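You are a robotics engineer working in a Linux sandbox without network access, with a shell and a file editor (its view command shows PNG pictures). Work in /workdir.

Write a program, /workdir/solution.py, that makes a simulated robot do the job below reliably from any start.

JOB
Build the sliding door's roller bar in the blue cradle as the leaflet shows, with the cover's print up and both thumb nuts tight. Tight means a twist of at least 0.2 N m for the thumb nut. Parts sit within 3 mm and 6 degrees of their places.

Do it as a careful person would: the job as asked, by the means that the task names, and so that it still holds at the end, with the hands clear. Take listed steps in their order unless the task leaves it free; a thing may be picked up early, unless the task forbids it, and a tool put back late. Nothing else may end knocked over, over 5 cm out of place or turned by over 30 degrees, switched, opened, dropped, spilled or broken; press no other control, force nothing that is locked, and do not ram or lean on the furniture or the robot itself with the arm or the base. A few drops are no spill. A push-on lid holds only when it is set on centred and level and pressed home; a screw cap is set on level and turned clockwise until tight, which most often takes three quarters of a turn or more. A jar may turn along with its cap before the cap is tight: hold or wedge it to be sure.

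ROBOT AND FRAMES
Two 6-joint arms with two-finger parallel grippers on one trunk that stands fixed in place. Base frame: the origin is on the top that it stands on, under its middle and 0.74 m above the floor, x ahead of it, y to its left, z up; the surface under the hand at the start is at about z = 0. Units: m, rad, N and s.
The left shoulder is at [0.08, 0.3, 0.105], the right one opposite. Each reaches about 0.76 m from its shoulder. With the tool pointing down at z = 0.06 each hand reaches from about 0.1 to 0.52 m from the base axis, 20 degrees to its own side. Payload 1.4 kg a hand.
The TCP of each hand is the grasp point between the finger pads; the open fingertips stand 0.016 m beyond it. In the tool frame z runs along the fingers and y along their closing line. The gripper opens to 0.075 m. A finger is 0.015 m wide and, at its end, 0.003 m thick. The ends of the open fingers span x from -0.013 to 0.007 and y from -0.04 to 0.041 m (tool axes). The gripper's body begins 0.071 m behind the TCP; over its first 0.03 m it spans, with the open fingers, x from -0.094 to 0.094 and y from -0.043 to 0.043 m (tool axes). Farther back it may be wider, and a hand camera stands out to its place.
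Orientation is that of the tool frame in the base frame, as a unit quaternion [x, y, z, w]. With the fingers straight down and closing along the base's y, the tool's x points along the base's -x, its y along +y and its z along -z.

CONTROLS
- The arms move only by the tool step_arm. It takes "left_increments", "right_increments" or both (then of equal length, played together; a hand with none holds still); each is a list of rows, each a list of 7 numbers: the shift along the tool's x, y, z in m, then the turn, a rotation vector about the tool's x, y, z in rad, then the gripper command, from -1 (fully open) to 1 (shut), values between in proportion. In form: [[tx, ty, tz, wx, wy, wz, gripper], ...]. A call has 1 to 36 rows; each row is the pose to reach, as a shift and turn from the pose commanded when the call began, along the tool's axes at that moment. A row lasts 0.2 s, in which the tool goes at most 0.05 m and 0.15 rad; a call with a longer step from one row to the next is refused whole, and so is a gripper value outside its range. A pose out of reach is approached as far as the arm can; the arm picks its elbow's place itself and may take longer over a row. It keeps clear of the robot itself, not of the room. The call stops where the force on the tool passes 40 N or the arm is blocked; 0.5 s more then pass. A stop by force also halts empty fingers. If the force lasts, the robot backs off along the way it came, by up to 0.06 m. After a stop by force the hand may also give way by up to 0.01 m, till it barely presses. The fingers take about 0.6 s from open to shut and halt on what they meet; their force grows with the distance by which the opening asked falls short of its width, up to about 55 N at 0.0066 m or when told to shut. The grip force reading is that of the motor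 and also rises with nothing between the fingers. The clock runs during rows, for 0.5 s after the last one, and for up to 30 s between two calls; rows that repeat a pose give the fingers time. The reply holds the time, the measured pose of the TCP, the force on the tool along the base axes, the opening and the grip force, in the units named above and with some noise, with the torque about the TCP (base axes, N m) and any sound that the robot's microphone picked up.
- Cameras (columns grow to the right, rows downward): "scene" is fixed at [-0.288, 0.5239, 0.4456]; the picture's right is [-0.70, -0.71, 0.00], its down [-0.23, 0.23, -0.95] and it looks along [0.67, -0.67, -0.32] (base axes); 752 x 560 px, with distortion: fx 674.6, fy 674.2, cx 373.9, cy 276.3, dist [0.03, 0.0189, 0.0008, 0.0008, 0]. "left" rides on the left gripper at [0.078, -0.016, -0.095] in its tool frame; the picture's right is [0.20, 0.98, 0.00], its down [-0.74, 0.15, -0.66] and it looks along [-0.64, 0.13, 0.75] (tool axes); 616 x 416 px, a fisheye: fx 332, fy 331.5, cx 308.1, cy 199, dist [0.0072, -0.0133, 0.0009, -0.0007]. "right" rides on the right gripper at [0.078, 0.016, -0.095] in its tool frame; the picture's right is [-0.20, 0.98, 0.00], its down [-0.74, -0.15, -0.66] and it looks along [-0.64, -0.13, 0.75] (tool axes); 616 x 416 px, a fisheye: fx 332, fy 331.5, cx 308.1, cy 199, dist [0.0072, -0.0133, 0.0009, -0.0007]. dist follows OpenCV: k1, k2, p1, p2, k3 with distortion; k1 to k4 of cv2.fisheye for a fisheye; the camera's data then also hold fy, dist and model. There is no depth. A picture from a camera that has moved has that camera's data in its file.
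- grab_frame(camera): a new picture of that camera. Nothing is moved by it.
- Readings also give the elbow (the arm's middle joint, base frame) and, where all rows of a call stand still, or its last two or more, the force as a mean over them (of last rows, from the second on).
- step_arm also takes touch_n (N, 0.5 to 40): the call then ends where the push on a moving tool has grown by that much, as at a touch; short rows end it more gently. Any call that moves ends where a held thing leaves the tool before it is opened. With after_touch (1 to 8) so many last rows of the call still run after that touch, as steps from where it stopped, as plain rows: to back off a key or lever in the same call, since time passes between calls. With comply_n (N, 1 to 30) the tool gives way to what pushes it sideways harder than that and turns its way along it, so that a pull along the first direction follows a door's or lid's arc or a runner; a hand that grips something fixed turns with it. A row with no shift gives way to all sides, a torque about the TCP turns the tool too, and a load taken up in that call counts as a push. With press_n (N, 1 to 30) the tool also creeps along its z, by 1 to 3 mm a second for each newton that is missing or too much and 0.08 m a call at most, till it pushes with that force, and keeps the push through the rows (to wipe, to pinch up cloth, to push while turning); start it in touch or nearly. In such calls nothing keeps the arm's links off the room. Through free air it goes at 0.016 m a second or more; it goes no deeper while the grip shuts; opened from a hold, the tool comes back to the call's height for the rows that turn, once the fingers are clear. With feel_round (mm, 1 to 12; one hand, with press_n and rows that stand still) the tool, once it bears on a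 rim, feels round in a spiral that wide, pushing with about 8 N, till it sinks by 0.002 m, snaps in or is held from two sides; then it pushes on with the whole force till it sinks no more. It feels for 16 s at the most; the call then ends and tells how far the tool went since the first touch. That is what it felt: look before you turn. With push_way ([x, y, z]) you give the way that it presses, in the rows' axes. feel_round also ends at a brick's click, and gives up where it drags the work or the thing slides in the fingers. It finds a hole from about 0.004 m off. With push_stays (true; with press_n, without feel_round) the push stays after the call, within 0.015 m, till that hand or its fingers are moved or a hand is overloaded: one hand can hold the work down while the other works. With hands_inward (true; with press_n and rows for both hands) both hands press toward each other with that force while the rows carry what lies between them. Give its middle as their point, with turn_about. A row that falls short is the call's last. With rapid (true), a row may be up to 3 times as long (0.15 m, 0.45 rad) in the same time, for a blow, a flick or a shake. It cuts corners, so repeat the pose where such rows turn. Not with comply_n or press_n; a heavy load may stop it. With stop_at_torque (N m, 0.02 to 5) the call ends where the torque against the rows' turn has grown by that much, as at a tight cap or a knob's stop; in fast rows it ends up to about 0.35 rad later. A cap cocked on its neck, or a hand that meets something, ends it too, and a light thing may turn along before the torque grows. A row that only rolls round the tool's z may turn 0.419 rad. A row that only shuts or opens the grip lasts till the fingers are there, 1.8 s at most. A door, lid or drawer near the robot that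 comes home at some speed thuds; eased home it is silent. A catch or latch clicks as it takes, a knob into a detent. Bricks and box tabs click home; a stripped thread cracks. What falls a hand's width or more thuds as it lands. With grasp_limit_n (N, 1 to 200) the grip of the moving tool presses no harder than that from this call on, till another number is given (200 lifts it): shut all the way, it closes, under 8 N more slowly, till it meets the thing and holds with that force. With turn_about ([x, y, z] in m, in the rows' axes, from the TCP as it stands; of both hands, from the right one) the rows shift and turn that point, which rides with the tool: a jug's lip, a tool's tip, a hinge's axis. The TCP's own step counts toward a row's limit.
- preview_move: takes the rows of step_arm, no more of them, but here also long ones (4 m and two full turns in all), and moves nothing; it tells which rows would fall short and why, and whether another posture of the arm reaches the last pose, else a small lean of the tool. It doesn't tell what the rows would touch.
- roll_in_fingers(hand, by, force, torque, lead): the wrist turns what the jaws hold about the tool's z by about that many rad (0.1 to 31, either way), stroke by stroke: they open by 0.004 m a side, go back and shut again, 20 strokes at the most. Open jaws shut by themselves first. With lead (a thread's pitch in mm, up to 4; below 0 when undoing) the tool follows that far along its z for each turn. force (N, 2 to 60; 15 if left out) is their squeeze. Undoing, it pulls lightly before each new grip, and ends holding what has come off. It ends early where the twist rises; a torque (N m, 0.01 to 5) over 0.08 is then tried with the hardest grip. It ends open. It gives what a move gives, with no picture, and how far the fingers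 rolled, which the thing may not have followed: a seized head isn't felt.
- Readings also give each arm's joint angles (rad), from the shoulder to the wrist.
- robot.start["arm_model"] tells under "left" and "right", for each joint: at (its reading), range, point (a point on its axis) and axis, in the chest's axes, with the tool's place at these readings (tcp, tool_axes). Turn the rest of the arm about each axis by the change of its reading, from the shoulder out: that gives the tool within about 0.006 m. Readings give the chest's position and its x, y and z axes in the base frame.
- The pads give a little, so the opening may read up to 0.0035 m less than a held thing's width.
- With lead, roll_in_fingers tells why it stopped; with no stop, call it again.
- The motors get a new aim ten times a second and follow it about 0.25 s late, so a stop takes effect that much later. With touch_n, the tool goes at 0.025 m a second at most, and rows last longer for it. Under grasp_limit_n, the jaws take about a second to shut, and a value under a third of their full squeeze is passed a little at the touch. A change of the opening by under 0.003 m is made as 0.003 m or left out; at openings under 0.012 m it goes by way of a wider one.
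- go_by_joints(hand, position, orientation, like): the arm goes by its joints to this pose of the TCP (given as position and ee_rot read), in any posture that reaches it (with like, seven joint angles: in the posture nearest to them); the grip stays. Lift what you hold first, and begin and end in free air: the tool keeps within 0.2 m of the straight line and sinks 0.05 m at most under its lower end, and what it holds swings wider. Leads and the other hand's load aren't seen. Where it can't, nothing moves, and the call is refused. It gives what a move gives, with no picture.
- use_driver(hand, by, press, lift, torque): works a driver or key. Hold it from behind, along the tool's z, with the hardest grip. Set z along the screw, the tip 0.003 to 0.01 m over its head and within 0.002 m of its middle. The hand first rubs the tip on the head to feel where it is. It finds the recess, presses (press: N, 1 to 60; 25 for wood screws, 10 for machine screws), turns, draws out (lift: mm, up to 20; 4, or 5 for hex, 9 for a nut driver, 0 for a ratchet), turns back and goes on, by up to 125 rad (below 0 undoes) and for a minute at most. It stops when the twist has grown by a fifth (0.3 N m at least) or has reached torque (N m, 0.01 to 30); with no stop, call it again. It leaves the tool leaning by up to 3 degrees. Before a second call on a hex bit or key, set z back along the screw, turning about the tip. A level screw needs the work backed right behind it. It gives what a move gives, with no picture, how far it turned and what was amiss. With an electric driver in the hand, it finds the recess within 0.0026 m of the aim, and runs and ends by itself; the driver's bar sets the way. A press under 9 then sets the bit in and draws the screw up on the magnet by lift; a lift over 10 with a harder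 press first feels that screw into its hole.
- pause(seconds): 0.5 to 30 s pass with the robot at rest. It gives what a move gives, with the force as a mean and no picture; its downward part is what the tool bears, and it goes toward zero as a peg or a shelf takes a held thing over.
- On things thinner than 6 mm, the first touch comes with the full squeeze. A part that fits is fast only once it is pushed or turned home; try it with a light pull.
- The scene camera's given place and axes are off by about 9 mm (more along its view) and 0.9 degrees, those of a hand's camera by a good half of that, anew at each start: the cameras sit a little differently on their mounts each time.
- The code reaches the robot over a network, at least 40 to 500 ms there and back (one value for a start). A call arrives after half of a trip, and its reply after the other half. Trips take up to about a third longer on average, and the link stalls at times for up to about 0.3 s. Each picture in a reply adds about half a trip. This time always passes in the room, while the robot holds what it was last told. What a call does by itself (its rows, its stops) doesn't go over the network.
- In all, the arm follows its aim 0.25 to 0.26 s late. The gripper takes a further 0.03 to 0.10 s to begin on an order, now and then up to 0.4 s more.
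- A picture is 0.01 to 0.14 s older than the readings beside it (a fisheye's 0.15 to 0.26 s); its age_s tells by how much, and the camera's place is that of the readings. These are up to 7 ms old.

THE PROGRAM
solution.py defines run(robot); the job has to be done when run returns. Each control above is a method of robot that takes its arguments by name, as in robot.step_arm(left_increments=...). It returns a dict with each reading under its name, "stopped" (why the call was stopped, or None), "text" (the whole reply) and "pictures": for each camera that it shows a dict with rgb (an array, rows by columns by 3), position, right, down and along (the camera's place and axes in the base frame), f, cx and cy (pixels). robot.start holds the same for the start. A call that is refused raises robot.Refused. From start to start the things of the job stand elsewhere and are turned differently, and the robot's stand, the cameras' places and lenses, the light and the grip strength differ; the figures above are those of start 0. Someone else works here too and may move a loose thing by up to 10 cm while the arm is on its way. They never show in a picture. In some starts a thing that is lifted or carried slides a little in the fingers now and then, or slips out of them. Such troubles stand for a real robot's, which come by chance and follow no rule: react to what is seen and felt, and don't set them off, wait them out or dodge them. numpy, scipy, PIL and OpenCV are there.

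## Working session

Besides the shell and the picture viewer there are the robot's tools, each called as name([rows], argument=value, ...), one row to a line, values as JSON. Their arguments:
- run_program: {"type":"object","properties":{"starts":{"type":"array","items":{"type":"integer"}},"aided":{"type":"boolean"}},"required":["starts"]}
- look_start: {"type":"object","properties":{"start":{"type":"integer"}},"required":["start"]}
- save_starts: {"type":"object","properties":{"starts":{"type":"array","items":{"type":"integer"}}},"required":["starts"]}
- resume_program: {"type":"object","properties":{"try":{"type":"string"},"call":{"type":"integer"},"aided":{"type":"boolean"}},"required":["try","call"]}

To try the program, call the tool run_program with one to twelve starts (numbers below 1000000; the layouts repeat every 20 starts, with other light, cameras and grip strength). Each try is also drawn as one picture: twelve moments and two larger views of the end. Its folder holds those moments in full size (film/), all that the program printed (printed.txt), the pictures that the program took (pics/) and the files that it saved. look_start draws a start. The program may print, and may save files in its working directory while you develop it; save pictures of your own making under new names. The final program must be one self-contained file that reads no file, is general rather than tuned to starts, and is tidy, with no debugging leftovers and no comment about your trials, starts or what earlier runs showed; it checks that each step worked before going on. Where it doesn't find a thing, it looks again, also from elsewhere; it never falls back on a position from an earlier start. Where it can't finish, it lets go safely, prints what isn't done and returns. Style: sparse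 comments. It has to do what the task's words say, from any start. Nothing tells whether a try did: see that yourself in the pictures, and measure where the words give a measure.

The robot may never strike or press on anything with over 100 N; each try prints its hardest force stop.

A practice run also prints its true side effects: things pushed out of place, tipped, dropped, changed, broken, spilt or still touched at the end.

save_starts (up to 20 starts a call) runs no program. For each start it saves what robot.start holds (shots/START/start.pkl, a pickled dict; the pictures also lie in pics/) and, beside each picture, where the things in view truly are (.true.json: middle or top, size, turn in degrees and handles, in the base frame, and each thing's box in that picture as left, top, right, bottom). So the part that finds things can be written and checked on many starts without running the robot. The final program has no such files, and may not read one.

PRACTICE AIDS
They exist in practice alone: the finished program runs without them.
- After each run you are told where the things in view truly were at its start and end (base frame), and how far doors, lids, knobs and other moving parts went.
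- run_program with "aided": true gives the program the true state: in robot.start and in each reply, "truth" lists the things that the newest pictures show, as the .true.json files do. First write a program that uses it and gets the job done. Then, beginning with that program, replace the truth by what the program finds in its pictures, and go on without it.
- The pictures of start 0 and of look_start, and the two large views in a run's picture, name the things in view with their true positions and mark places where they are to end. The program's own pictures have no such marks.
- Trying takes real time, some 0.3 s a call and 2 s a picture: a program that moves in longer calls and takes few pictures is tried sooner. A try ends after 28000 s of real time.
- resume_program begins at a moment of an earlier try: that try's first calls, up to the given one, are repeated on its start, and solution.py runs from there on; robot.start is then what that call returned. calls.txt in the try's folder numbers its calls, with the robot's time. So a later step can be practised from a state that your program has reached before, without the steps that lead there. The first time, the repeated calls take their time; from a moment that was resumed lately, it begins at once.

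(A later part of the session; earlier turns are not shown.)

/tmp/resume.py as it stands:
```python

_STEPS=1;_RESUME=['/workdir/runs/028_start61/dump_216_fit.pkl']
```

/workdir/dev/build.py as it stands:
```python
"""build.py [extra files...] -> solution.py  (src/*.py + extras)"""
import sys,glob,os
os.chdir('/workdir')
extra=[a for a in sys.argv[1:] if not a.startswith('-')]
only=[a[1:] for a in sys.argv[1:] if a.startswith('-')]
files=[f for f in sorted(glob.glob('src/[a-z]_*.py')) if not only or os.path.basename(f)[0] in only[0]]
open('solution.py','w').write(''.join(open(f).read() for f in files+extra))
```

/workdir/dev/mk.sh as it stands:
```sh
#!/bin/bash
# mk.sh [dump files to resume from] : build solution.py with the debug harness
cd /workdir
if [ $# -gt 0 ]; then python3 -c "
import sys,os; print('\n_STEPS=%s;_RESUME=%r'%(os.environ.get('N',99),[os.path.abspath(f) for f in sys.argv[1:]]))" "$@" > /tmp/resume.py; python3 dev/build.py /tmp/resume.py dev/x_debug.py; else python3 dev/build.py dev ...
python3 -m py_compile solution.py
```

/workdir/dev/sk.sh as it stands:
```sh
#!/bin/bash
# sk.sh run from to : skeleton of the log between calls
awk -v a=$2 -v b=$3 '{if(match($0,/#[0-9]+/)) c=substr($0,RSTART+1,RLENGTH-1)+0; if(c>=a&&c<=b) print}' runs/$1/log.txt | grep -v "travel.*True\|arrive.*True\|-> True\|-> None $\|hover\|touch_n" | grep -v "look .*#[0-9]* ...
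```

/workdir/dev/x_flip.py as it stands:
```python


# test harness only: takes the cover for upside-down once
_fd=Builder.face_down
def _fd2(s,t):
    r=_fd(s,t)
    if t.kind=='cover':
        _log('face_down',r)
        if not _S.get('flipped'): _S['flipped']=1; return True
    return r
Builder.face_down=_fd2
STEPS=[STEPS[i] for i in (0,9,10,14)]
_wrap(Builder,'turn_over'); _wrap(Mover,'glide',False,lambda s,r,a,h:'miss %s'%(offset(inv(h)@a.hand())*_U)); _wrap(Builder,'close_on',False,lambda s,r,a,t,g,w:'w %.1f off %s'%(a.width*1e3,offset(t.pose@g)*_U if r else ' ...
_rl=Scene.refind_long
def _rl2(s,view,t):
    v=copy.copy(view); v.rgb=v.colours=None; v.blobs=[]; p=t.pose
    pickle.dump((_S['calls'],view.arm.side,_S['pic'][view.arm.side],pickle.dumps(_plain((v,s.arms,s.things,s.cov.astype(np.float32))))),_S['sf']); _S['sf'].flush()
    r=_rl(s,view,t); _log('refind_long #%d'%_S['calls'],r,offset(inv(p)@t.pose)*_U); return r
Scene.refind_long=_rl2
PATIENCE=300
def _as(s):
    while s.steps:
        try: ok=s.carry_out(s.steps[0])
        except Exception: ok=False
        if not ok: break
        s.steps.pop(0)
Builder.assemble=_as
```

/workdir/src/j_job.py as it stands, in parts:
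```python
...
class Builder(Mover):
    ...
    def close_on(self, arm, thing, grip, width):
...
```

```bash
cd /workdir && for s in 140 142 157; do echo == $s; sed -n '/fit cover/,$p' runs/033_start$s/log.txt | grep -v "travel.*True\|arrive.*True\|-> True $\|hover\|touch_n\|^ *look\|refind  " | sed 's/  */ /g' | cut -c1-130 | head -60; done
```

```text
== 140
[243 #104] fit cover@[0 0]
 plan cover@[0 0] -> (5.14 cover[ 473 -412 14] R 5 T[ 473 -412 27] None) pitch 0 lean 0 width 46
 plan cover@[0 0] -> (6.92 cover[ 473 -411 14] R 6 T[ 473 -410 28] None) pitch 10 lean 0 width 46
 face_down False
 [250 #106] grasp (6.92 cover[ 473 -411 14] R 6 T[ 473 -410 28] None)
 close_on R cover[ 473 -411 14] T[-1 0 14] 0.046 -> cover(held) w 45.2 off [-0.4 0. 1.2 0. 0.2 -0. ]
 -> cover(held) width 45.2
 [261 #110] turn_over R cover@[0 0]
 refind_long #115 0.8879310344827587 [ 0.9 -2.9 -3.4 0.7 0.9 0.1]
 glide L T[256 42 225] -> True miss [ 1.2 -0.6 -1.2 0.1 0.2 0.5]
 refind_long #117 0.9255863177781382 [-2.2 1.3 -0. 0.7 -0.3 -0.1]
 glide L T[258 16 224] -> True miss [ 1.7 -0.8 -0.6 0.1 0.6 0.3]
 close_on L cover[296 -8 222] T[-44 0 14] 0.046 -> cover(held) w 45.2 off [-0.8 -0. -1.3 -0. -0.5 -0. ]
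 glide R T[291 -66 231] -> True miss [-1.2 -6.9 -0.2 0.8 0.1 -1.6]
 -> L 
 [316 #123] insert L cover@[0 0]
 down [ 0.1 0.9 0.8 0.4 -0.2 0.3]
 released [-0.4 -0.1 -1.6 3.8 0.1 0.1] False
 -> False 
 plan cover@[0 0] -> (4.49 cover[ 321 -196 43] R 19 T[ 320 -195 56] None) pitch 0 lean -4 width 46
 plan cover@[0 0] -> (4.18 cover[ 321 -197 43] R 19 T[ 320 -197 56] None) pitch 0 lean -6 width 46
 face_down True
 [377 #144] grasp (4.18 cover[ 321 -197 43] R 19 T[ 320 -197 56] None)
 close_on R cover[ 321 -197 43] T[-1 0 13] 0.046 -> cover(held) w 45.2 off [ 0.4 0. -1.1 0. 0. 0. ]
 -> cover(held) width 45.2
 [386 #148] turn_over R cover@[0 0]
 refind_long #153 0.7913043478260869 [-0.2 -2.3 0.7 -6. 0.9 -0.2]
 glide L T[307 47 222] -> True miss [ 2.2 -0.4 -1.5 0. 0.6 0.4]
 refind_long #155 0.9407208683835974 [-0.6 1.5 -1.4 0.2 -0.3 -0.3]
 glide L T[311 19 223] -> True miss [ 2.8 -1.9 -2.1 0.1 0.6 0.6]
 close_on L cover[349 -5 224] T[-44 0 14] 0.046 -> cover(held) w 45.6 off [-2.8 0. -0.8 0. -0.9 -0. ]
 glide R T[335 -61 228] -> True miss [ 1.2 3.5 -2.1 -0.3 -0.2 -0.6]
 -> L 
 [440 #161] insert L cover@[0 0]
 down [-0.9 0.6 0.1 0.2 -0.1 0.2]
 released [-0.9 0.2 -0.8 10.4 -0.4 -0.1] False
 -> False 
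 plan cover@[0 0] -> (4.41 cover[ 321 -195 43] R 19 T[ 319 -195 56] None) pitch 0 lean -10 width 46
 plan cover@[0 0] -> (4.14 cover[ 320 -196 43] R 19 T[ 318 -195 56] None) pitch 0 lean -11 width 46
 face_down False
 [495 #178] grasp (4.14 cover[ 320 -196 43] R 19 T[ 318 -195 56] None)
 close_on R cover[ 320 -196 43] T[ 0 0 13] 0.046 -> cover(held) w 45.2 off [-0.3 -0. -0.2 -0. -0.2 -0. ]
 -> cover(held) width 45.2
 [504 #182] insert R cover@[0 0]
 down [ 0.8 -0.5 -0.2 -0.3 0.1 -0.2]
 released [ 2.4 -1.5 2.7 11.2 -1. -0.1] False
 -> False 
 plan cover@[0 0] -> (4.18 cover[ 320 -198 47] R 19 T[ 317 -198 60] None) pitch -1 lean -11 width 46
 plan cover@[0 0] -> (4.15 cover[ 319 -198 46] R 19 T[ 317 -198 59] None) pitch -1 lean -11 width 46
 face_down False
 [538 #199] grasp (4.15 cover[ 319 -198 46] R 19 T[ 317 -198 59] None)
 close_on R cover[ 319 -198 46] T[-1 0 13] 0.046 -> cover(held) w 45.2 off [-0.1 -0. 1.1 -0. -0.2 -0. ]
 -> cover(held) width 45.2
 [547 #203] insert R cover@[0 0]
 slipped [-2.8 -0.2 3.3 -0.4 -0.7 -0.1]
 down [ 0.7 -1. 0.1 -0.1 -0.2 -0.2]
 face_down False
 released [ 0.1 -0.6 -0.2 0. -0. 0.1] True
 -> cover[ 320 -196 44] 
== 142
[217 #91] fit cover@[0 0]
 plan cover@[0 0] -> (5.28 cover[ 479 -153 14] R 20 T[ 479 -154 28] None) pitch 10 lean -1 width 46
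 plan cover@[0 0] -> (5.03 cover[ 480 -153 14] R 20 T[ 480 -154 28] None) pitch 10 lean -1 width 46
 face_down False
 [233 #95] grasp (5.03 cover[ 480 -153 14] R 20 T[ 480 -154 28] None)
 close_on R cover[ 480 -153 14] T[ 1 0 14] 0.046 -> cover(held) w 45.4 off [ 0.4 -0. -0.1 -0. -0.1 0. ]
 -> cover(held) width 45.4
 [243 #99] turn_over R cover@[0 0]
 refind_long #104 0.7347171919350917 [-0.2 -0.5 0.3 1. 0.9 -0.2]
 glide L T[306 37 223] -> True miss [-0.7 -2. -0.6 0.4 -0.3 0.5]
 refind_long #106 0.9690874237046979 [-1. -0.7 0.1 -0.6 -0.4 -0.3]
 glide L T[309 10 224] -> True miss [ 0.3 0.3 0.5 -0.3 -0. -0.1]
 close_on L cover[350 -3 223] T[-41 0 14] 0.046 -> cover(held) w 45.4 off [-0.2 0. -3.1 0. -0. 0. ]
 glide R T[341 -62 224] -> True miss [ 1.3 3.9 0.7 -0.4 0. -0.5]
 -> L 
 [297 #112] insert L cover@[0 0]
 down [-1.5 -0.5 -0. 0.3 0.1 0. ]
 released [-1.8 -0.3 -0.4 10.8 0.2 0.1] False
 -> False 
 plan cover@[0 0] -> (4.33 cover[327 51 44] L 5 T[325 51 56] None) pitch 0 lean 11 width 46
 plan cover@[0 0] -> (4.28 cover[327 51 44] L 5 T[324 51 57] None) pitch 0 lean 11 width 46
 face_down True
 [337 #126] grasp (4.28 cover[327 51 44] L 5 T[324 51 57] None)
 close_on L cover[327 51 44] T[ 0 0 13] 0.046 -> cover(held) w 45.4 off [ 0.8 0. 0.9 0. 0.1 -0. ]
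 -> cover(held) width 45.4
 [346 #130] turn_over L cover@[0 0]
 refind_long #135 0.9094836413191612 [-0.7 -0.1 -0.2 -0.3 -0.7 0.3]
 glide R T[335 -25 217] -> True miss [-0.5 -1.7 -0.5 0.4 0.1 0.6]
 refind_long #137 0.9759000729485332 [ 0.2 -0.1 0.4 0.3 0.1 -0.1]
 glide R T[339 1 217] -> True miss [-0.5 -4. -0.3 0.4 0.2 0.8]
 close_on R cover[300 3 219] T[-36 0 14] 0.046 -> cover(held) w 45.4 off [ 0.9 0. -1.9 -0. -0.2 0. ]
 glide L T[285 61 223] -> True miss [ 1.2 -4.7 1. 0.6 0.2 1.1]
 -> R 
 [399 #143] insert R cover@[0 0]
 down [ 0.8 0.2 0.4 -0.1 -0.2 -0.3]
 released [ 0.5 -0.3 -0.5 11. 0. 0. ] False
 -> False 
 plan cover@[0 0] -> (4.57 cover[327 49 44] L 5 T[324 48 56] None) pitch 0 lean 11 width 46
 plan cover@[0 0] -> (4.27 cover[326 50 43] L 5 T[324 50 56] None) pitch 0 lean 11 width 46
 face_down False
 [448 #158] grasp (4.27 cover[326 50 43] L 5 T[324 50 56] None)
 close_on L cover[326 50 43] T[ 1 0 13] 0.046 -> cover(held) w 45.4 off [ 0.6 0. -0.1 0. 0.1 -0. ]
 -> cover(held) width 45.4
 [458 #162] insert L cover@[0 0]
 down [ 0.1 -0.4 0.5 -0.2 0.2 0.2]
 released [-0.2 -0.6 0.9 12.1 0.6 0.1] False
 -> False 
 plan cover@[0 0] -> (4.3 cover[326 49 45] L 5 T[324 49 58] None) pitch -1 lean 12 width 46
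 plan cover@[0 0] -> (4.27 cover[326 50 45] L 5 T[323 49 58] None) pitch -1 lean 12 width 46
 face_down False
 [484 #175] grasp (4.27 cover[326 50 45] L 5 T[323 49 58] None)
 close_on L cover[326 50 45] T[ 1 0 13] 0.046 -> cover(held) w 45.4 off [-0.5 -0. -0.4 -0. -0.3 -0. ]
 -> cover(held) width 45.4
 [494 #179] insert L cover@[0 0]
 down [-0.6 0.4 0.6 0.2 0.1 -0.1]
 released [-0.3 -0.6 -0.1 10.9 0.2 -0.1] False
 -> False 
 plan cover@[0 0] -> (4.31 cover[326 50 44] L 5 T[324 49 57] None) pitch 0 lean 11 width 46
 -> None 
== 157
[337 #136] fit cover@[0 0]
 plan cover@[0 0] -> (5.8 cover[350 -36 14] L 20 T[349 -36 28] None) pitch 10 lean 0 width 46
 plan cover@[0 0] -> (5.63 cover[350 -35 14] L 20 T[349 -36 28] None) pitch 10 lean 0 width 46
 face_down False
 [345 #138] grasp (5.63 cover[350 -35 14] L 20 T[349 -36 28] None)
 close_on L cover[350 -35 14] T[ 1 0 14] 0.046 -> cover(held) w 45.2 off [ 1. -0. 0.3 -0. -0.2 -0. ]
 -> cover(held) width 45.2
 [354 #142] turn_over L cover@[0 0]
 refind_long #149 0.7607257743127308 [-6.1 0.2 0.3 1.2 -1.7 -0.2]
 glide R T[314 -43 223] -> True miss [ 0.1 -0.9 1.2 0. 0.2 0.3]
 refind_long #151 0.7178269314979666 [ 5.7 -0.4 -3.7 1.2 1. -0.3]
 glide R T[311 -14 224] -> True miss [ 0.6 4. -1.4 -0.5 0.1 -0.8]
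 close_on R cover[348 9 222] T[44 0 14] 0.046 -> cover(held) w 45.6 off [ 0. 0. -1.2 0. 0. 0. ]
 glide L T[341 67 234] -> True miss [-2. 6.8 -0.1 -0.5 0.2 0.9]
 -> R 
 [412 #157] insert R cover@[0 0]
 down [-0. 0. 0.2 0.4 0.2 -0.2]
 released [ 1.1 0.1 -1.1 11.7 0.2 0.1] False
 -> False 
 plan cover@[0 0] -> (5.27 cover[423 156 43] L 20 T[421 157 57] None) pitch 10 lean -11 width 46
 plan cover@[0 0] -> (5 cover[423 156 43] L 20 T[420 157 57] None) pitch 10 lean -11 width 46
 face_down True
 [469 #179] grasp (5 cover[423 156 43] L 20 T[420 157 57] None)
 close_on L cover[423 156 43] T[ 1 0 14] 0.046 -> cover(held) w 45.2 off [ 0.3 0. -0.6 0. -0.1 0. ]
 -> cover(held) width 45.2
 [477 #183] turn_over L cover@[0 0]
 refind_long #189 0.7777777777777778 [-11.8 -0.9 -0.7 3.3 -1.6 0.7]
 glide R T[322 -42 217] -> True miss [-0.6 -0.4 0.4 -0.1 -0.5 -0.2]
 refind_long #191 0.6692657668420421 [ 6.5 0.3 -3.2 -2.3 0.7 -0.3]
 glide R T[318 -14 216] -> True miss [ 0.1 -0.9 0.5 0.2 -0.3 -0. ]
 close_on R cover[356 10 214] T[44 0 14] 0.046 -> cover(held) w 45.2 off [ 0.5 0. -2.8 0. 0.3 -0. ]
 glide L T[344 63 222] -> True miss [-1. 7. -0.3 -0.3 0.3 1.2]
 -> R 
 [540 #197] insert R cover@[0 0]
 slipped [ 8.5 -0. -4.9 -0.6 -0.8 0.2]
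 -> False 
 [554 #201] put_aside R
 [554 #201] set_down R T[175 100 0]
 down [ 0.7 2. 1.3 0.4 -0.3 -0.3]
 -> None 
 -> None 
 plan cover@[0 0] -> (7.11 cover[176 100 0] L 33 T[176 99 17] None) pitch 0 lean 0 width 46
 plan cover@[0 0] -> (6.91 cover[176 100 0] L 33 T[176 99 17] None) pitch 0 lean 0 width 46
 face_down False
 [593 #214] grasp (6.91 cover[176 100 0] L 33 T[176 99 17] None)
 close_on L cover[176 100 0] T[ 1 0 17] 0.046 -> cover(held) w 45.2 off [-0.4 -0. -0.3 -0. 0. 0. ]
 -> cover(held) width 45.2
 [602 #218] insert L cover@[0 0]
 #219 step_arm {} F [-0.5, 0.0, -0.4] T -0.03 w 0.0 | stopped in row 8 (left hand): the held thing left the tool; the commanded po
 dropped
 -> False 
 plan cover@[0 0] -> (7.14 cover[199 98 0] L 33 T[199 98 17] None) pitch 0 lean 0 width 46
 -> None 
```

```bash
cd /workdir && for r in runs/033_*; do echo $r $(grep -c "turn_over" $r/log.txt) $(grep -A9 "turn_over" $r/log.txt | grep -c "close_on.*held") $(grep -c dropped $r/log.txt) $(grep "refind_long" $r/log.txt | awk '{printf "%.2f ", $3}'); done
cp -r src bak/src_033; dev/mk.sh
```

```text
runs/033_start140 2 2 0 0.89 0.93 0.79 0.94
runs/033_start142 2 2 0 0.86 0.73 0.97 0.91 0.98
runs/033_start143 2 2 0 0.95 0.97 0.95 0.97
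runs/033_start145 3 2 1 0.96 0.84 0.97 0.96
runs/033_start148 2 2 0 0.96 0.98 0.94 0.98
runs/033_start150 2 2 0 0.96 0.96 0.98 0.98
runs/033_start157 2 2 2 0.98 0.99 0.76 0.72 0.78 0.67
runs/033_start159 2 2 0 0.92 0.98 0.95 0.98 0.97
```

run_program(starts=[160,161,163,164,166,167,169,175,177,178], aided=false)

```text
start 160: the program ran to its end; ended at 1628 s after 593 calls; force stops 0; side effects: none; picture: runs/034_start160/film.png
truly, at the start (base frame, m): axle plate middle [0.462, 0.161, 0.025], turned 23.0 degrees; flanged bush middle [0.508, -0.205, 0.008], turned 106.0 degrees; grooved wheel middle [0.365, -0.543, 0.006], turned -167.0 degrees; flanged bush middle [0.191, -0.089, 0.008], turned -120.0 degrees; grooved wheel middle [0.301, -0.465, 0.006], turned 160.0 degrees; flanged bush middle [0.491, -0.152, 0.008], turned -21.0 degrees; grooved wheel middle [0.244, -0.164, 0.006], turned -9.0 degrees; flanged bush middle [0.158, -0.021, 0.008], turned -129.0 degrees; grooved wheel middle [0.14, -0.348, 0.006], turned 32.0 degrees; spacer sleeve middle [0.285, 0.104, 0.008], turned 63.0 degrees; end buffer middle [0.217, 0.191, 0.008], turned 30.0 degrees; spacer sleeve middle [0.266, 0.022, 0.008], turned 147.0 degrees; end buffer middle [0.398, 0.21, 0.008], turned -3.0 degrees; track guide middle [0.243, -0.622, 0.008], turned 15.0 degrees; cover plate middle [0.476, -0.42, 0.016], turned -81.0 degrees; thumb nut middle [0.435, -0.199, 0.007], turned 170.0 degrees
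truly, at the end (base frame, m): axle plate middle [0.33, -0.2, 0.042], turned -90.0 degrees; flanged bush middle [0.32, -0.245, 0.036], turned 91.0 degrees; grooved wheel middle [0.32, -0.244, 0.036], turned -90.0 degrees; flanged bush middle [0.321, -0.095, 0.036], turned -121.0 degrees; grooved wheel middle [0.32, -0.154, 0.036], turned -140.0 degrees; grooved wheel middle [0.321, -0.095, 0.036], turned 8.0 degrees; flanged bush middle [0.32, -0.155, 0.036], turned -173.0 degrees; grooved wheel middle [0.319, -0.305, 0.036], turned 2.0 degrees; spacer sleeve middle [0.341, -0.275, 0.036], turned 33.0 degrees; end buffer middle [0.329, -0.342, 0.036], turned -90.0 degrees; spacer sleeve middle [0.342, -0.125, 0.036], turned 133.0 degrees; end buffer middle [0.331, -0.058, 0.036], turned -90.0 degrees; track guide middle [0.321, -0.2, 0.036], turned -90.0 degrees; cover plate middle [0.329, -0.201, 0.046], turned -90.0 degrees; thumb nut middle [0.342, -0.125, 0.055], turned 155.0 degrees; thumb nut middle [0.342, -0.275, 0.055], turned 158.0 degrees
The roller bar is built and both nuts are tight.
calls 593 pics 144 sim 1628 cpu 77

start 161: the program ran to its end; ended at 1855 s after 682 calls; force stops 0; side effects: none; picture: runs/034_start161/film.png
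truly, at the start (base frame, m): axle plate middle [0.604, 0.542, 0.033], turned -81.0 degrees; flanged bush middle [0.257, 0.352, 0.008], turned -125.0 degrees; grooved wheel middle [0.344, -0.188, 0.006], turned -52.0 degrees; flanged bush middle [0.532, 0.39, 0.008], turned -13.0 degrees; grooved wheel middle [0.183, 0.288, 0.006], turned 75.0 degrees; flanged bush middle [0.786, 0.188, 0.008], turned 46.0 degrees; grooved wheel middle [0.246, 0.113, 0.006], turned -101.0 degrees; flanged bush middle [0.566, 0.57, 0.008], turned -99.0 degrees; grooved wheel middle [0.104, -0.08, 0.006], turned 139.0 degrees; spacer sleeve middle [0.605, 0.342, 0.008], turned -123.0 degrees; end buffer middle [0.609, 0.529, 0.008], turned -55.0 degrees; spacer sleeve middle [0.459, 0.429, 0.008], turned -153.0 degrees; end buffer middle [0.49, 0.103, 0.008], turned -68.0 degrees; track guide middle [0.424, 0.328, 0.008], turned 50.0 degrees; cover plate middle [0.322, -0.104, 0.016], turned -133.0 degrees; thumb nut middle [0.189, -0.058, 0.007], turned 134.0 degrees
truly, at the end (base frame, m): axle plate middle [0.41, 0.155, 0.042], turned -135.0 degrees; grooved wheel middle [0.327, 0.089, 0.036], turned -38.0 degrees; grooved wheel middle [0.37, 0.131, 0.036], turned 15.0 degrees; grooved wheel middle [0.477, 0.236, 0.036], turned -26.0 degrees; grooved wheel middle [0.435, 0.194, 0.036], turned -147.0 degrees; end buffer middle [0.308, 0.056, 0.036], turned -135.0 degrees; end buffer middle [0.511, 0.254, 0.036], turned 44.0 degrees; track guide middle [0.403, 0.161, 0.036], turned -136.0 degrees; cover plate middle [0.409, 0.155, 0.046], turned -136.0 degrees; thumb nut middle [0.365, 0.094, 0.055], turned 158.0 degrees; thumb nut middle [0.472, 0.199, 0.055], turned -39.0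 degrees; box of wood screws middle [0.269, -0.424, 0.026], turned -126.0 degrees; plate rest middle [0.322, -0.105, 0.007], turned -133.0 degrees; contact glue tube middle [-0.071, -0.764, 0.075], turned -144.0 degrees
The roller bar is built and both nuts are tight.
calls 682 pics 175 sim 1855 cpu 134

start 163: the program ran to its end; ended at 2761 s after 942 calls; force stops 0; side effects: none; picture: runs/034_start163/film.png
truly, at the start (base frame, m): axle plate middle [0.397, 0.214, 0.029], turned 74.0 degrees; flanged bush middle [0.355, 0.093, 0.008], turned -144.0 degrees; grooved wheel middle [0.318, -0.53, 0.006], turned -26.0 degrees; flanged bush middle [0.245, 0.169, 0.008], turned -80.0 degrees; grooved wheel middle [0.175, -0.145, 0.006], turned -134.0 degrees; flanged bush middle [0.5, 0.144, 0.008], turned -68.0 degrees; grooved wheel middle [0.415, -0.556, 0.006], turned -61.0 degrees; flanged bush middle [0.394, -0.186, 0.008], turned 110.0 degrees; grooved wheel middle [0.129, -0.439, 0.006], turned -45.0 degrees; end buffer middle [0.249, -0.183, 0.008], turned -58.0 degrees; spacer sleeve middle [0.178, 0.222, 0.008], turned 156.0 degrees; end buffer middle [0.528, -0.139, 0.008], turned -172.0 degrees; track guide middle [0.094, -0.149, 0.008], turned -154.0 degrees; cover plate middle [0.494, -0.38, 0.016], turned -91.0 degrees; thumb nut middle [0.436, -0.139, 0.007], turned 41.0 degrees; thumb nut middle [0.286, -0.436, 0.007], turned 34.0 degrees
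truly, at the end (base frame, m): axle plate middle [0.33, -0.15, 0.042], turned -90.0 degrees; grooved wheel middle [0.32, -0.105, 0.036], turned 50.0 degrees; flanged bush middle [0.321, -0.045, 0.036], turned -109.0 degrees; grooved wheel middle [0.32, -0.045, 0.036], turned -120.0 degrees; flanged bush middle [0.32, -0.105, 0.036], turned -104.0 degrees; grooved wheel middle [0.319, -0.195, 0.036], turned -17.0 degrees; flanged bush middle [0.32, -0.195, 0.036], turned 122.0 degrees; grooved wheel middle [0.319, -0.254, 0.036], turned -1.0 degrees; end buffer middle [0.331, -0.008, 0.036], turned 90.0 degrees; end buffer middle [0.329, -0.292, 0.036], turned -90.0 degrees; track guide middle [0.321, -0.15, 0.036], turned -90.0 degrees; cover plate middle [0.329, -0.151, 0.046], turned -90.0 degrees; thumb nut middle [0.341, -0.225, 0.055], turned 42.0 degrees; thumb nut middle [0.343, -0.075, 0.055], turned 68.0 degrees; plate rest middle [0.494, -0.38, 0.007], turned -91.0 degrees; plate rest middle [0.433, 0.08, 0.007], turned -87.0 degrees
The roller bar is built and both nuts are tight.
calls 942 pics 261 sim 2761 cpu 359

start 164: the program ran to its end; ended at 1879 s after 680 calls; force stops 0; side effects: none; picture: runs/034_start164/film.png
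truly, at the start (base frame, m): axle plate middle [0.413, -0.131, 0.029], turned 82.0 degrees; flanged bush middle [0.085, 0.15, 0.008], turned -162.0 degrees; grooved wheel middle [0.407, -0.482, 0.006], turned -34.0 degrees; grooved wheel middle [0.345, -0.357, 0.006], turned -126.0 degrees; flanged bush middle [0.263, -0.221, 0.008], turned 50.0 degrees; grooved wheel middle [0.343, -0.25, 0.006], turned 31.0 degrees; flanged bush middle [0.141, -0.007, 0.008], turned 20.0 degrees; grooved wheel middle [0.594, -0.269, 0.006], turned -7.0 degrees; spacer sleeve middle [0.404, 0.205, 0.008], turned -50.0 degrees; end buffer middle [0.192, 0.043, 0.008], turned 3.0 degrees; spacer sleeve middle [0.149, 0.17, 0.008], turned 27.0 degrees; end buffer middle [0.154, -0.127, 0.008], turned -147.0 degrees; track guide middle [0.684, -0.41, 0.008], turned 73.0 degrees; cover plate middle [0.643, -0.205, 0.016], turned -45.0 degrees; thumb nut middle [0.685, -0.152, 0.007], turned -50.0 degrees; thumb nut middle [0.459, -0.332, 0.007], turned 154.0 degrees
truly, at the end (base frame, m): axle plate middle [0.41, -0.156, 0.042], turned -45.0 degrees; grooved wheel middle [0.434, -0.195, 0.036], turned 11.0 degrees; grooved wheel middle [0.371, -0.13, 0.036], turned -111.0 degrees; grooved wheel middle [0.329, -0.088, 0.036], turned 32.0 degrees; grooved wheel middle [0.477, -0.238, 0.036], turned 10.0 degrees; spacer sleeve middle [0.472, -0.201, 0.036], turned -139.0 degrees; end buffer middle [0.51, -0.257, 0.036], turned -46.0 degrees; end buffer middle [0.31, -0.054, 0.036], turned 134.0 degrees; track guide middle [0.403, -0.162, 0.036], turned -46.0 degrees; cover plate middle [0.409, -0.156, 0.046], turned -46.0 degrees; thumb nut middle [0.471, -0.201, 0.055], turned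 -69.0 degrees; thumb nut middle [0.366, -0.094, 0.055], turned 150.0 degrees; plate rest middle [0.361, 0.078, 0.007], turned -45.0 degrees
The roller bar is built and both nuts are tight.
calls 680 pics 165 sim 1879 cpu 116

start 166: the program ran to its end; ended at 1696 s after 649 calls; force stops 0; side effects: none; picture: runs/034_start166/film.png
truly, at the start (base frame, m): axle plate middle [0.212, 0.131, 0.031], turned 178.0 degrees; flanged bush middle [0.523, -0.148, 0.008], turned 28.0 degrees; grooved wheel middle [0.202, -0.541, 0.006], turned 135.0 degrees; flanged bush middle [0.613, 0.004, 0.008], turned -64.0 degrees; grooved wheel middle [0.139, -0.401, 0.006], turned 80.0 degrees; flanged bush middle [0.249, -0.022, 0.008], turned 75.0 degrees; grooved wheel middle [0.352, -0.523, 0.006], turned 6.0 degrees; flanged bush middle [0.506, 0.147, 0.008], turned 31.0 degrees; grooved wheel middle [0.18, -0.331, 0.006], turned -157.0 degrees; spacer sleeve middle [0.483, 0.095, 0.008], turned -100.0 degrees; end buffer middle [0.446, -0.229, 0.008], turned -104.0 degrees; spacer sleeve middle [0.254, -0.116, 0.008], turned -38.0 degrees; end buffer middle [0.17, 0.123, 0.008], turned -44.0 degrees; track guide middle [0.236, -0.167, 0.008], turned 172.0 degrees; cover plate middle [0.48, -0.42, 0.016], turned -98.0 degrees; thumb nut middle [0.393, -0.367, 0.007], turned -149.0 degrees
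truly, at the end (base frame, m): axle plate middle [0.33, -0.25, 0.042], turned -90.0 degrees; grooved wheel middle [0.32, -0.205, 0.036], turned -136.0 degrees; grooved wheel middle [0.32, -0.355, 0.036], turned 108.0 degrees; grooved wheel middle [0.32, -0.145, 0.036], turned 64.0 degrees; grooved wheel middle [0.32, -0.295, 0.036], turned -144.0 degrees; spacer sleeve middle [0.342, -0.325, 0.036], turned 123.0 degrees; end buffer middle [0.33, -0.392, 0.036], turned 90.0 degrees; track guide middle [0.321, -0.25, 0.036], turned -90.0 degrees; cover plate middle [0.329, -0.25, 0.046], turned -90.0 degrees; thumb nut middle [0.342, -0.325, 0.055], turned 176.0 degrees; thumb nut middle [0.342, -0.175, 0.055], turned 30.0 degrees; plate rest middle [0.48, -0.42, 0.007], turned -98.0 degrees
The roller bar is built and both nuts are tight.
calls 649 pics 157 sim 1696 cpu 96

start 167: the program ran to its end; ended at 1685 s after 587 calls; force stops 0; side effects: none; picture: runs/034_start167/film.png
truly, at the start (base frame, m): axle plate middle [0.28, -0.239, 0.026], turned 133.0 degrees; flanged bush middle [0.205, -0.067, 0.008], turned -8.0 degrees; grooved wheel middle [0.524, -0.497, 0.006], turned 128.0 degrees; flanged bush middle [0.322, -0.144, 0.008], turned 64.0 degrees; grooved wheel middle [0.671, -0.407, 0.006], turned 123.0 degrees; flanged bush middle [0.215, -0.206, 0.008], turned 111.0 degrees; grooved wheel middle [0.493, -0.141, 0.006], turned -168.0 degrees; flanged bush middle [0.17, 0.113, 0.008], turned 2.0 degrees; grooved wheel middle [0.343, -0.449, 0.006], turned -142.0 degrees; spacer sleeve middle [0.376, 0.188, 0.008], turned -153.0 degrees; end buffer middle [0.277, -0.174, 0.008], turned -65.0 degrees; spacer sleeve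 middle [0.192, -0.007, 0.008], turned 96.0 degrees; end buffer middle [-0.004, -0.175, 0.008], turned -125.0 degrees; track guide middle [0.502, -0.404, 0.008], turned 78.0 degrees; cover plate middle [0.645, -0.167, 0.016], turned -41.0 degrees; thumb nut middle [0.585, -0.293, 0.007], turned 153.0 degrees
truly, at the end (base frame, m): axle plate middle [0.41, -0.155, 0.042], turned -45.0 degrees; flanged bush middle [0.328, -0.087, 0.036], turned -71.0 degrees; grooved wheel middle [0.434, -0.194, 0.036], turned 171.0 degrees; flanged bush middle [0.477, -0.236, 0.036], turned 33.0 degrees; grooved wheel middle [0.477, -0.235, 0.036], turned 136.0 degrees; flanged bush middle [0.371, -0.13, 0.036], turned 90.0 degrees; grooved wheel middle [0.37, -0.13, 0.036], turned -156.0 degrees; flanged bush middle [0.434, -0.194, 0.036], turned -75.0 degrees; grooved wheel middle [0.329, -0.087, 0.036], turned -99.0 degrees; spacer sleeve middle [0.472, -0.199, 0.036], turned 144.0 degrees; end buffer middle [0.309, -0.055, 0.036], turned -45.0 degrees; spacer sleeve middle [0.365, -0.093, 0.036], turned 64.0 degrees; end buffer middle [0.51, -0.255, 0.036], turned -45.0 degrees; track guide middle [0.403, -0.161, 0.036], turned -45.0 degrees; cover plate middle [0.622, -0.22, 0.016], turned -41.0 degrees; thumb nut middle [0.585, -0.293, 0.007], turned 153.0 degrees
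Not done: cover, nut, nut.
calls 587 pics 202 sim 1685 cpu 265

start 169: the program ran to its end; ended at 1756 s after 611 calls; force stops 0; side effects: none; picture: runs/034_start169/film.png
truly, at the start (base frame, m): axle plate middle [0.385, 0.456, 0.018], turned -132.0 degrees; flanged bush middle [0.63, 0.561, 0.008], turned 98.0 degrees; flanged bush middle [0.361, 0.343, 0.008], turned 167.0 degrees; grooved wheel middle [0.094, 0.084, 0.006], turned -17.0 degrees; flanged bush middle [0.211, 0.308, 0.008], turned 70.0 degrees; grooved wheel middle [0.305, -0.12, 0.006], turned 49.0 degrees; flanged bush middle [0.635, 0.501, 0.008], turned 174.0 degrees; grooved wheel middle [0.159, 0.059, 0.006], turned -130.0 degrees; spacer sleeve middle [0.519, 0.381, 0.008], turned -99.0 degrees; end buffer middle [0.674, 0.402, 0.008], turned 81.0 degrees; spacer sleeve middle [0.576, 0.165, 0.008], turned -82.0 degrees; end buffer middle [0.428, 0.612, 0.008], turned 100.0 degrees; track guide middle [0.449, 0.188, 0.008], turned -167.0 degrees; cover plate middle [0.29, -0.007, 0.016], turned -135.0 degrees; thumb nut middle [0.147, 0.228, 0.007], turned 167.0 degrees; thumb nut middle [0.201, 0.252, 0.007], turned 60.0 degrees
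truly, at the end (base frame, m): axle plate middle [0.34, 0.226, 0.042], turned -135.0 degrees; grooved wheel middle [0.259, 0.16, 0.036], turned 168.0 degrees; grooved wheel middle [0.365, 0.265, 0.036], turned 57.0 degrees; grooved wheel middle [0.301, 0.202, 0.036], turned 107.0 degrees; grooved wheel middle [0.408, 0.307, 0.036], turned -72.0 degrees; end buffer middle [0.239, 0.126, 0.036], turned 45.0 degrees; end buffer middle [0.441, 0.326, 0.036], turned 45.0 degrees; track guide middle [0.333, 0.233, 0.036], turned -135.0 degrees; cover plate middle [0.339, 0.227, 0.046], turned -135.0 degrees; thumb nut middle [0.295, 0.165, 0.055], turned 173.0 degrees; thumb nut middle [0.402, 0.271, 0.055], turned 5.0 degrees; box of wood screws middle [0.198, -0.354, 0.026], turned -126.0 degrees; plate rest middle [0.291, -0.008, 0.007], turned -135.0 degrees
The roller bar is built and both nuts are tight.
calls 611 pics 147 sim 1756 cpu 85

start 175: the program ran to its end; ended at 1578 s after 588 calls; force stops 0; side effects: none; picture: runs/034_start175/film.png
truly, at the start (base frame, m): axle plate middle [0.423, 0.52, 0.027], turned -174.0 degrees; flanged bush middle [0.13, 0.376, 0.008], turned 126.0 degrees; grooved wheel middle [0.249, -0.059, 0.006], turned -50.0 degrees; flanged bush middle [-0.014, 0.474, 0.008], turned 72.0 degrees; grooved wheel middle [0.249, -0.228, 0.006], turned -85.0 degrees; flanged bush middle [0.121, 0.532, 0.008], turned -38.0 degrees; grooved wheel middle [0.471, 0.007, 0.006], turned 44.0 degrees; flanged bush middle [0.207, 0.495, 0.008], turned -38.0 degrees; grooved wheel middle [0.16, -0.094, 0.006], turned 92.0 degrees; spacer sleeve middle [0.358, 0.676, 0.008], turned -37.0 degrees; end buffer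 middle [0.298, 0.666, 0.008], turned -177.0 degrees; spacer sleeve middle [0.142, 0.602, 0.008], turned -6.0 degrees; track guide middle [0.389, -0.186, 0.008], turned 33.0 degrees; cover plate middle [0.373, 0.045, 0.016], turned -96.0 degrees; thumb nut middle [0.149, 0.041, 0.007], turned -79.0 degrees; thumb nut middle [0.236, -0.177, 0.007], turned 101.0 degrees
truly, at the end (base frame, m): axle plate middle [0.28, 0.2, 0.042], turned -90.0 degrees; grooved wheel middle [0.271, 0.305, 0.036], turned 10.0 degrees; grooved wheel middle [0.269, 0.095, 0.036], turned -40.0 degrees; grooved wheel middle [0.269, 0.156, 0.036], turned 43.0 degrees; grooved wheel middle [0.27, 0.245, 0.036], turned 166.0 degrees; end buffer middle [0.281, 0.342, 0.036], turned -90.0 degrees; end buffer middle [0.279, 0.058, 0.036], turned 88.0 degrees; track guide middle [0.27, 0.2, 0.036], turned -90.0 degrees; cover plate middle [0.279, 0.199, 0.046], turned -90.0 degrees; thumb nut middle [0.291, 0.125, 0.055], turned 91.0 degrees; plate rest middle [0.452, 0.411, 0.007], turned -87.0 degrees; plate rest middle [0.373, 0.045, 0.007], turned -96.0 degrees
The roller bar is built and both nuts are tight.
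calls 588 pics 143 sim 1578 cpu 76

start 177: the program ran to its end; ended at 1650 s after 626 calls; force stops 0; side effects: none; picture: runs/034_start177/film.png
truly, at the start (base frame, m): axle plate middle [0.668, 0.528, 0.018], turned -22.0 degrees; flanged bush middle [0.631, 0.329, 0.008], turned -130.0 degrees; grooved wheel middle [0.3, 0.177, 0.006], turned -121.0 degrees; flanged bush middle [0.501, 0.168, 0.008], turned -135.0 degrees; grooved wheel middle [0.035, 0.114, 0.006], turned -8.0 degrees; flanged bush middle [0.362, 0.323, 0.008], turned 56.0 degrees; grooved wheel middle [0.233, 0.127, 0.006], turned 140.0 degrees; flanged bush middle [0.481, 0.408, 0.008], turned -54.0 degrees; grooved wheel middle [0.265, 0.271, 0.006], turned 117.0 degrees; spacer sleeve middle [0.558, 0.382, 0.008], turned 150.0 degrees; end buffer middle [0.523, 0.482, 0.008], turned -135.0 degrees; spacer sleeve middle [0.43, 0.412, 0.008], turned 126.0 degrees; end buffer middle [0.354, 0.452, 0.008], turned -161.0 degrees; track guide middle [0.415, 0.301, 0.008], turned 108.0 degrees; cover plate middle [0.335, -0.036, 0.016], turned -153.0 degrees; thumb nut middle [0.474, 0.1, 0.007], turned 148.0 degrees
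truly, at the end (base frame, m): axle plate middle [0.41, 0.156, 0.042], turned -135.0 degrees; grooved wheel middle [0.478, 0.236, 0.036], turned -106.0 degrees; grooved wheel middle [0.329, 0.09, 0.036], turned 22.0 degrees; grooved wheel middle [0.436, 0.194, 0.036], turned 170.0 degrees; grooved wheel middle [0.371, 0.131, 0.036], turned 58.0 degrees; end buffer middle [0.309, 0.056, 0.036], turned -135.0 degrees; end buffer middle [0.511, 0.255, 0.036], turned -135.0 degrees; track guide middle [0.403, 0.162, 0.036], turned -135.0 degrees; cover plate middle [0.41, 0.156, 0.046], turned -136.0 degrees; thumb nut middle [0.472, 0.2, 0.055], turned 114.0 degrees; thumb nut middle [0.365, 0.094, 0.055], turned -169.0 degrees; box of wood screws middle [0.269, -0.424, 0.026], turned -126.0 degrees; contact glue tube middle [-0.071, -0.764, 0.075], turned -144.0 degrees
The roller bar is built and both nuts are tight.
calls 626 pics 156 sim 1650 cpu 86

start 178: the program ran to its end; ended at 1590 s after 596 calls; force stops 0; side effects: none; picture: runs/034_start178/film.png
truly, at the start (base frame, m): axle plate middle [0.198, 0.084, 0.018], turned 91.0 degrees; flanged bush middle [0.389, 0.121, 0.008], turned 108.0 degrees; grooved wheel middle [0.227, -0.543, 0.006], turned -171.0 degrees; flanged bush middle [0.295, 0.089, 0.008], turned -161.0 degrees; grooved wheel middle [0.161, -0.344, 0.006], turned 159.0 degrees; flanged bush middle [0.272, -0.093, 0.008], turned 49.0 degrees; grooved wheel middle [0.25, -0.183, 0.006], turned -93.0 degrees; flanged bush middle [0.279, 0.233, 0.008], turned 24.0 degrees; spacer sleeve middle [0.434, 0.257, 0.008], turned -165.0 degrees; end buffer middle [0.129, 0.174, 0.008], turned 148.0 degrees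; spacer sleeve middle [0.337, 0.129, 0.008], turned 140.0 degrees; end buffer middle [0.282, 0.139, 0.008], turned -82.0 degrees; track guide middle [0.477, -0.126, 0.008], turned 174.0 degrees; cover plate middle [0.484, -0.38, 0.016], turned -93.0 degrees; thumb nut middle [0.4, -0.237, 0.007], turned 82.0 degrees; thumb nut middle [0.302, -0.56, 0.007], turned 15.0 degrees
truly, at the end (base frame, m): axle plate middle [0.33, -0.15, 0.042], turned -90.0 degrees; flanged bush middle [0.321, -0.105, 0.036], turned -164.0 degrees; grooved wheel middle [0.319, -0.255, 0.036], turned 159.0 degrees; flanged bush middle [0.321, -0.045, 0.036], turned 81.0 degrees; grooved wheel middle [0.32, -0.045, 0.036], turned -96.0 degrees; grooved wheel middle [0.32, -0.105, 0.036], turned 68.0 degrees; end buffer middle [0.329, -0.292, 0.036], turned 89.0 degrees; spacer sleeve middle [0.342, -0.076, 0.036], turned 127.0 degrees; end buffer middle [0.331, -0.008, 0.036], turned -90.0 degrees; track guide middle [0.321, -0.15, 0.036], turned -91.0 degrees; cover plate middle [0.329, -0.15, 0.046], turned -90.0 degrees; thumb nut middle [0.343, -0.075, 0.055], turned 80.0 degrees; plate rest middle [0.485, -0.38, 0.007], turned -93.0 degrees
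The roller bar is built and both nuts are tight.
calls 596 pics 144 sim 1590 cpu 76
```

```bash
cd /workdir
W=150 N=70 dev/sk.sh 034_start167 380 600; grep -n "\] fit\|\] tighten" runs/034_start163/log.txt | cut -c1-60
```

```text
 look R #395 new ['spacer[-211 251 0]']
 look L #440 gone ['spacer[-212 250 0]']
[1156 #445] fit cover@[0 0]
[1417 #516] fit cover@[0 0]
17:[114 #50] fit plate@[0 0]
43:[169 #73] fit bush@[-105  -10]
64:[215 #92] fit bush@[-45 -10]
85:[259 #110] fit bush@[ 45 -10]
107:[308 #130] fit bush@[105 -10]
173:[439 #194] fit wheel@[-105  -10]
193:[477 #211] fit wheel@[-45 -10]
215:[524 #232] fit wheel@[ 45 -10]
235:[564 #249] fit wheel@[105 -10]
255:[603 #266] fit spacer@[-75  12]
276:[650 #285] fit spacer@[75 12]
296:[695 #303] fit guide@[0 0]
316:[737 #321] fit buffer@[-142    0]
340:[789 #343] fit buffer@[142   0]
361:[834 #362] fit cover@[0 0]
521:[1302 #495] fit cover@[0 0]
674:[1775 #621] fit cover@[0 0]
779:[2059 #714] fit nut@[-75  12]
801:[2103 #734] tighten nut[352 -74  54] nut@[-75  12]
845:[2398 #824] fit nut@[75 12]
865:[2436 #841] tighten nut[ 351 -224   54] nut@[75 12]
```

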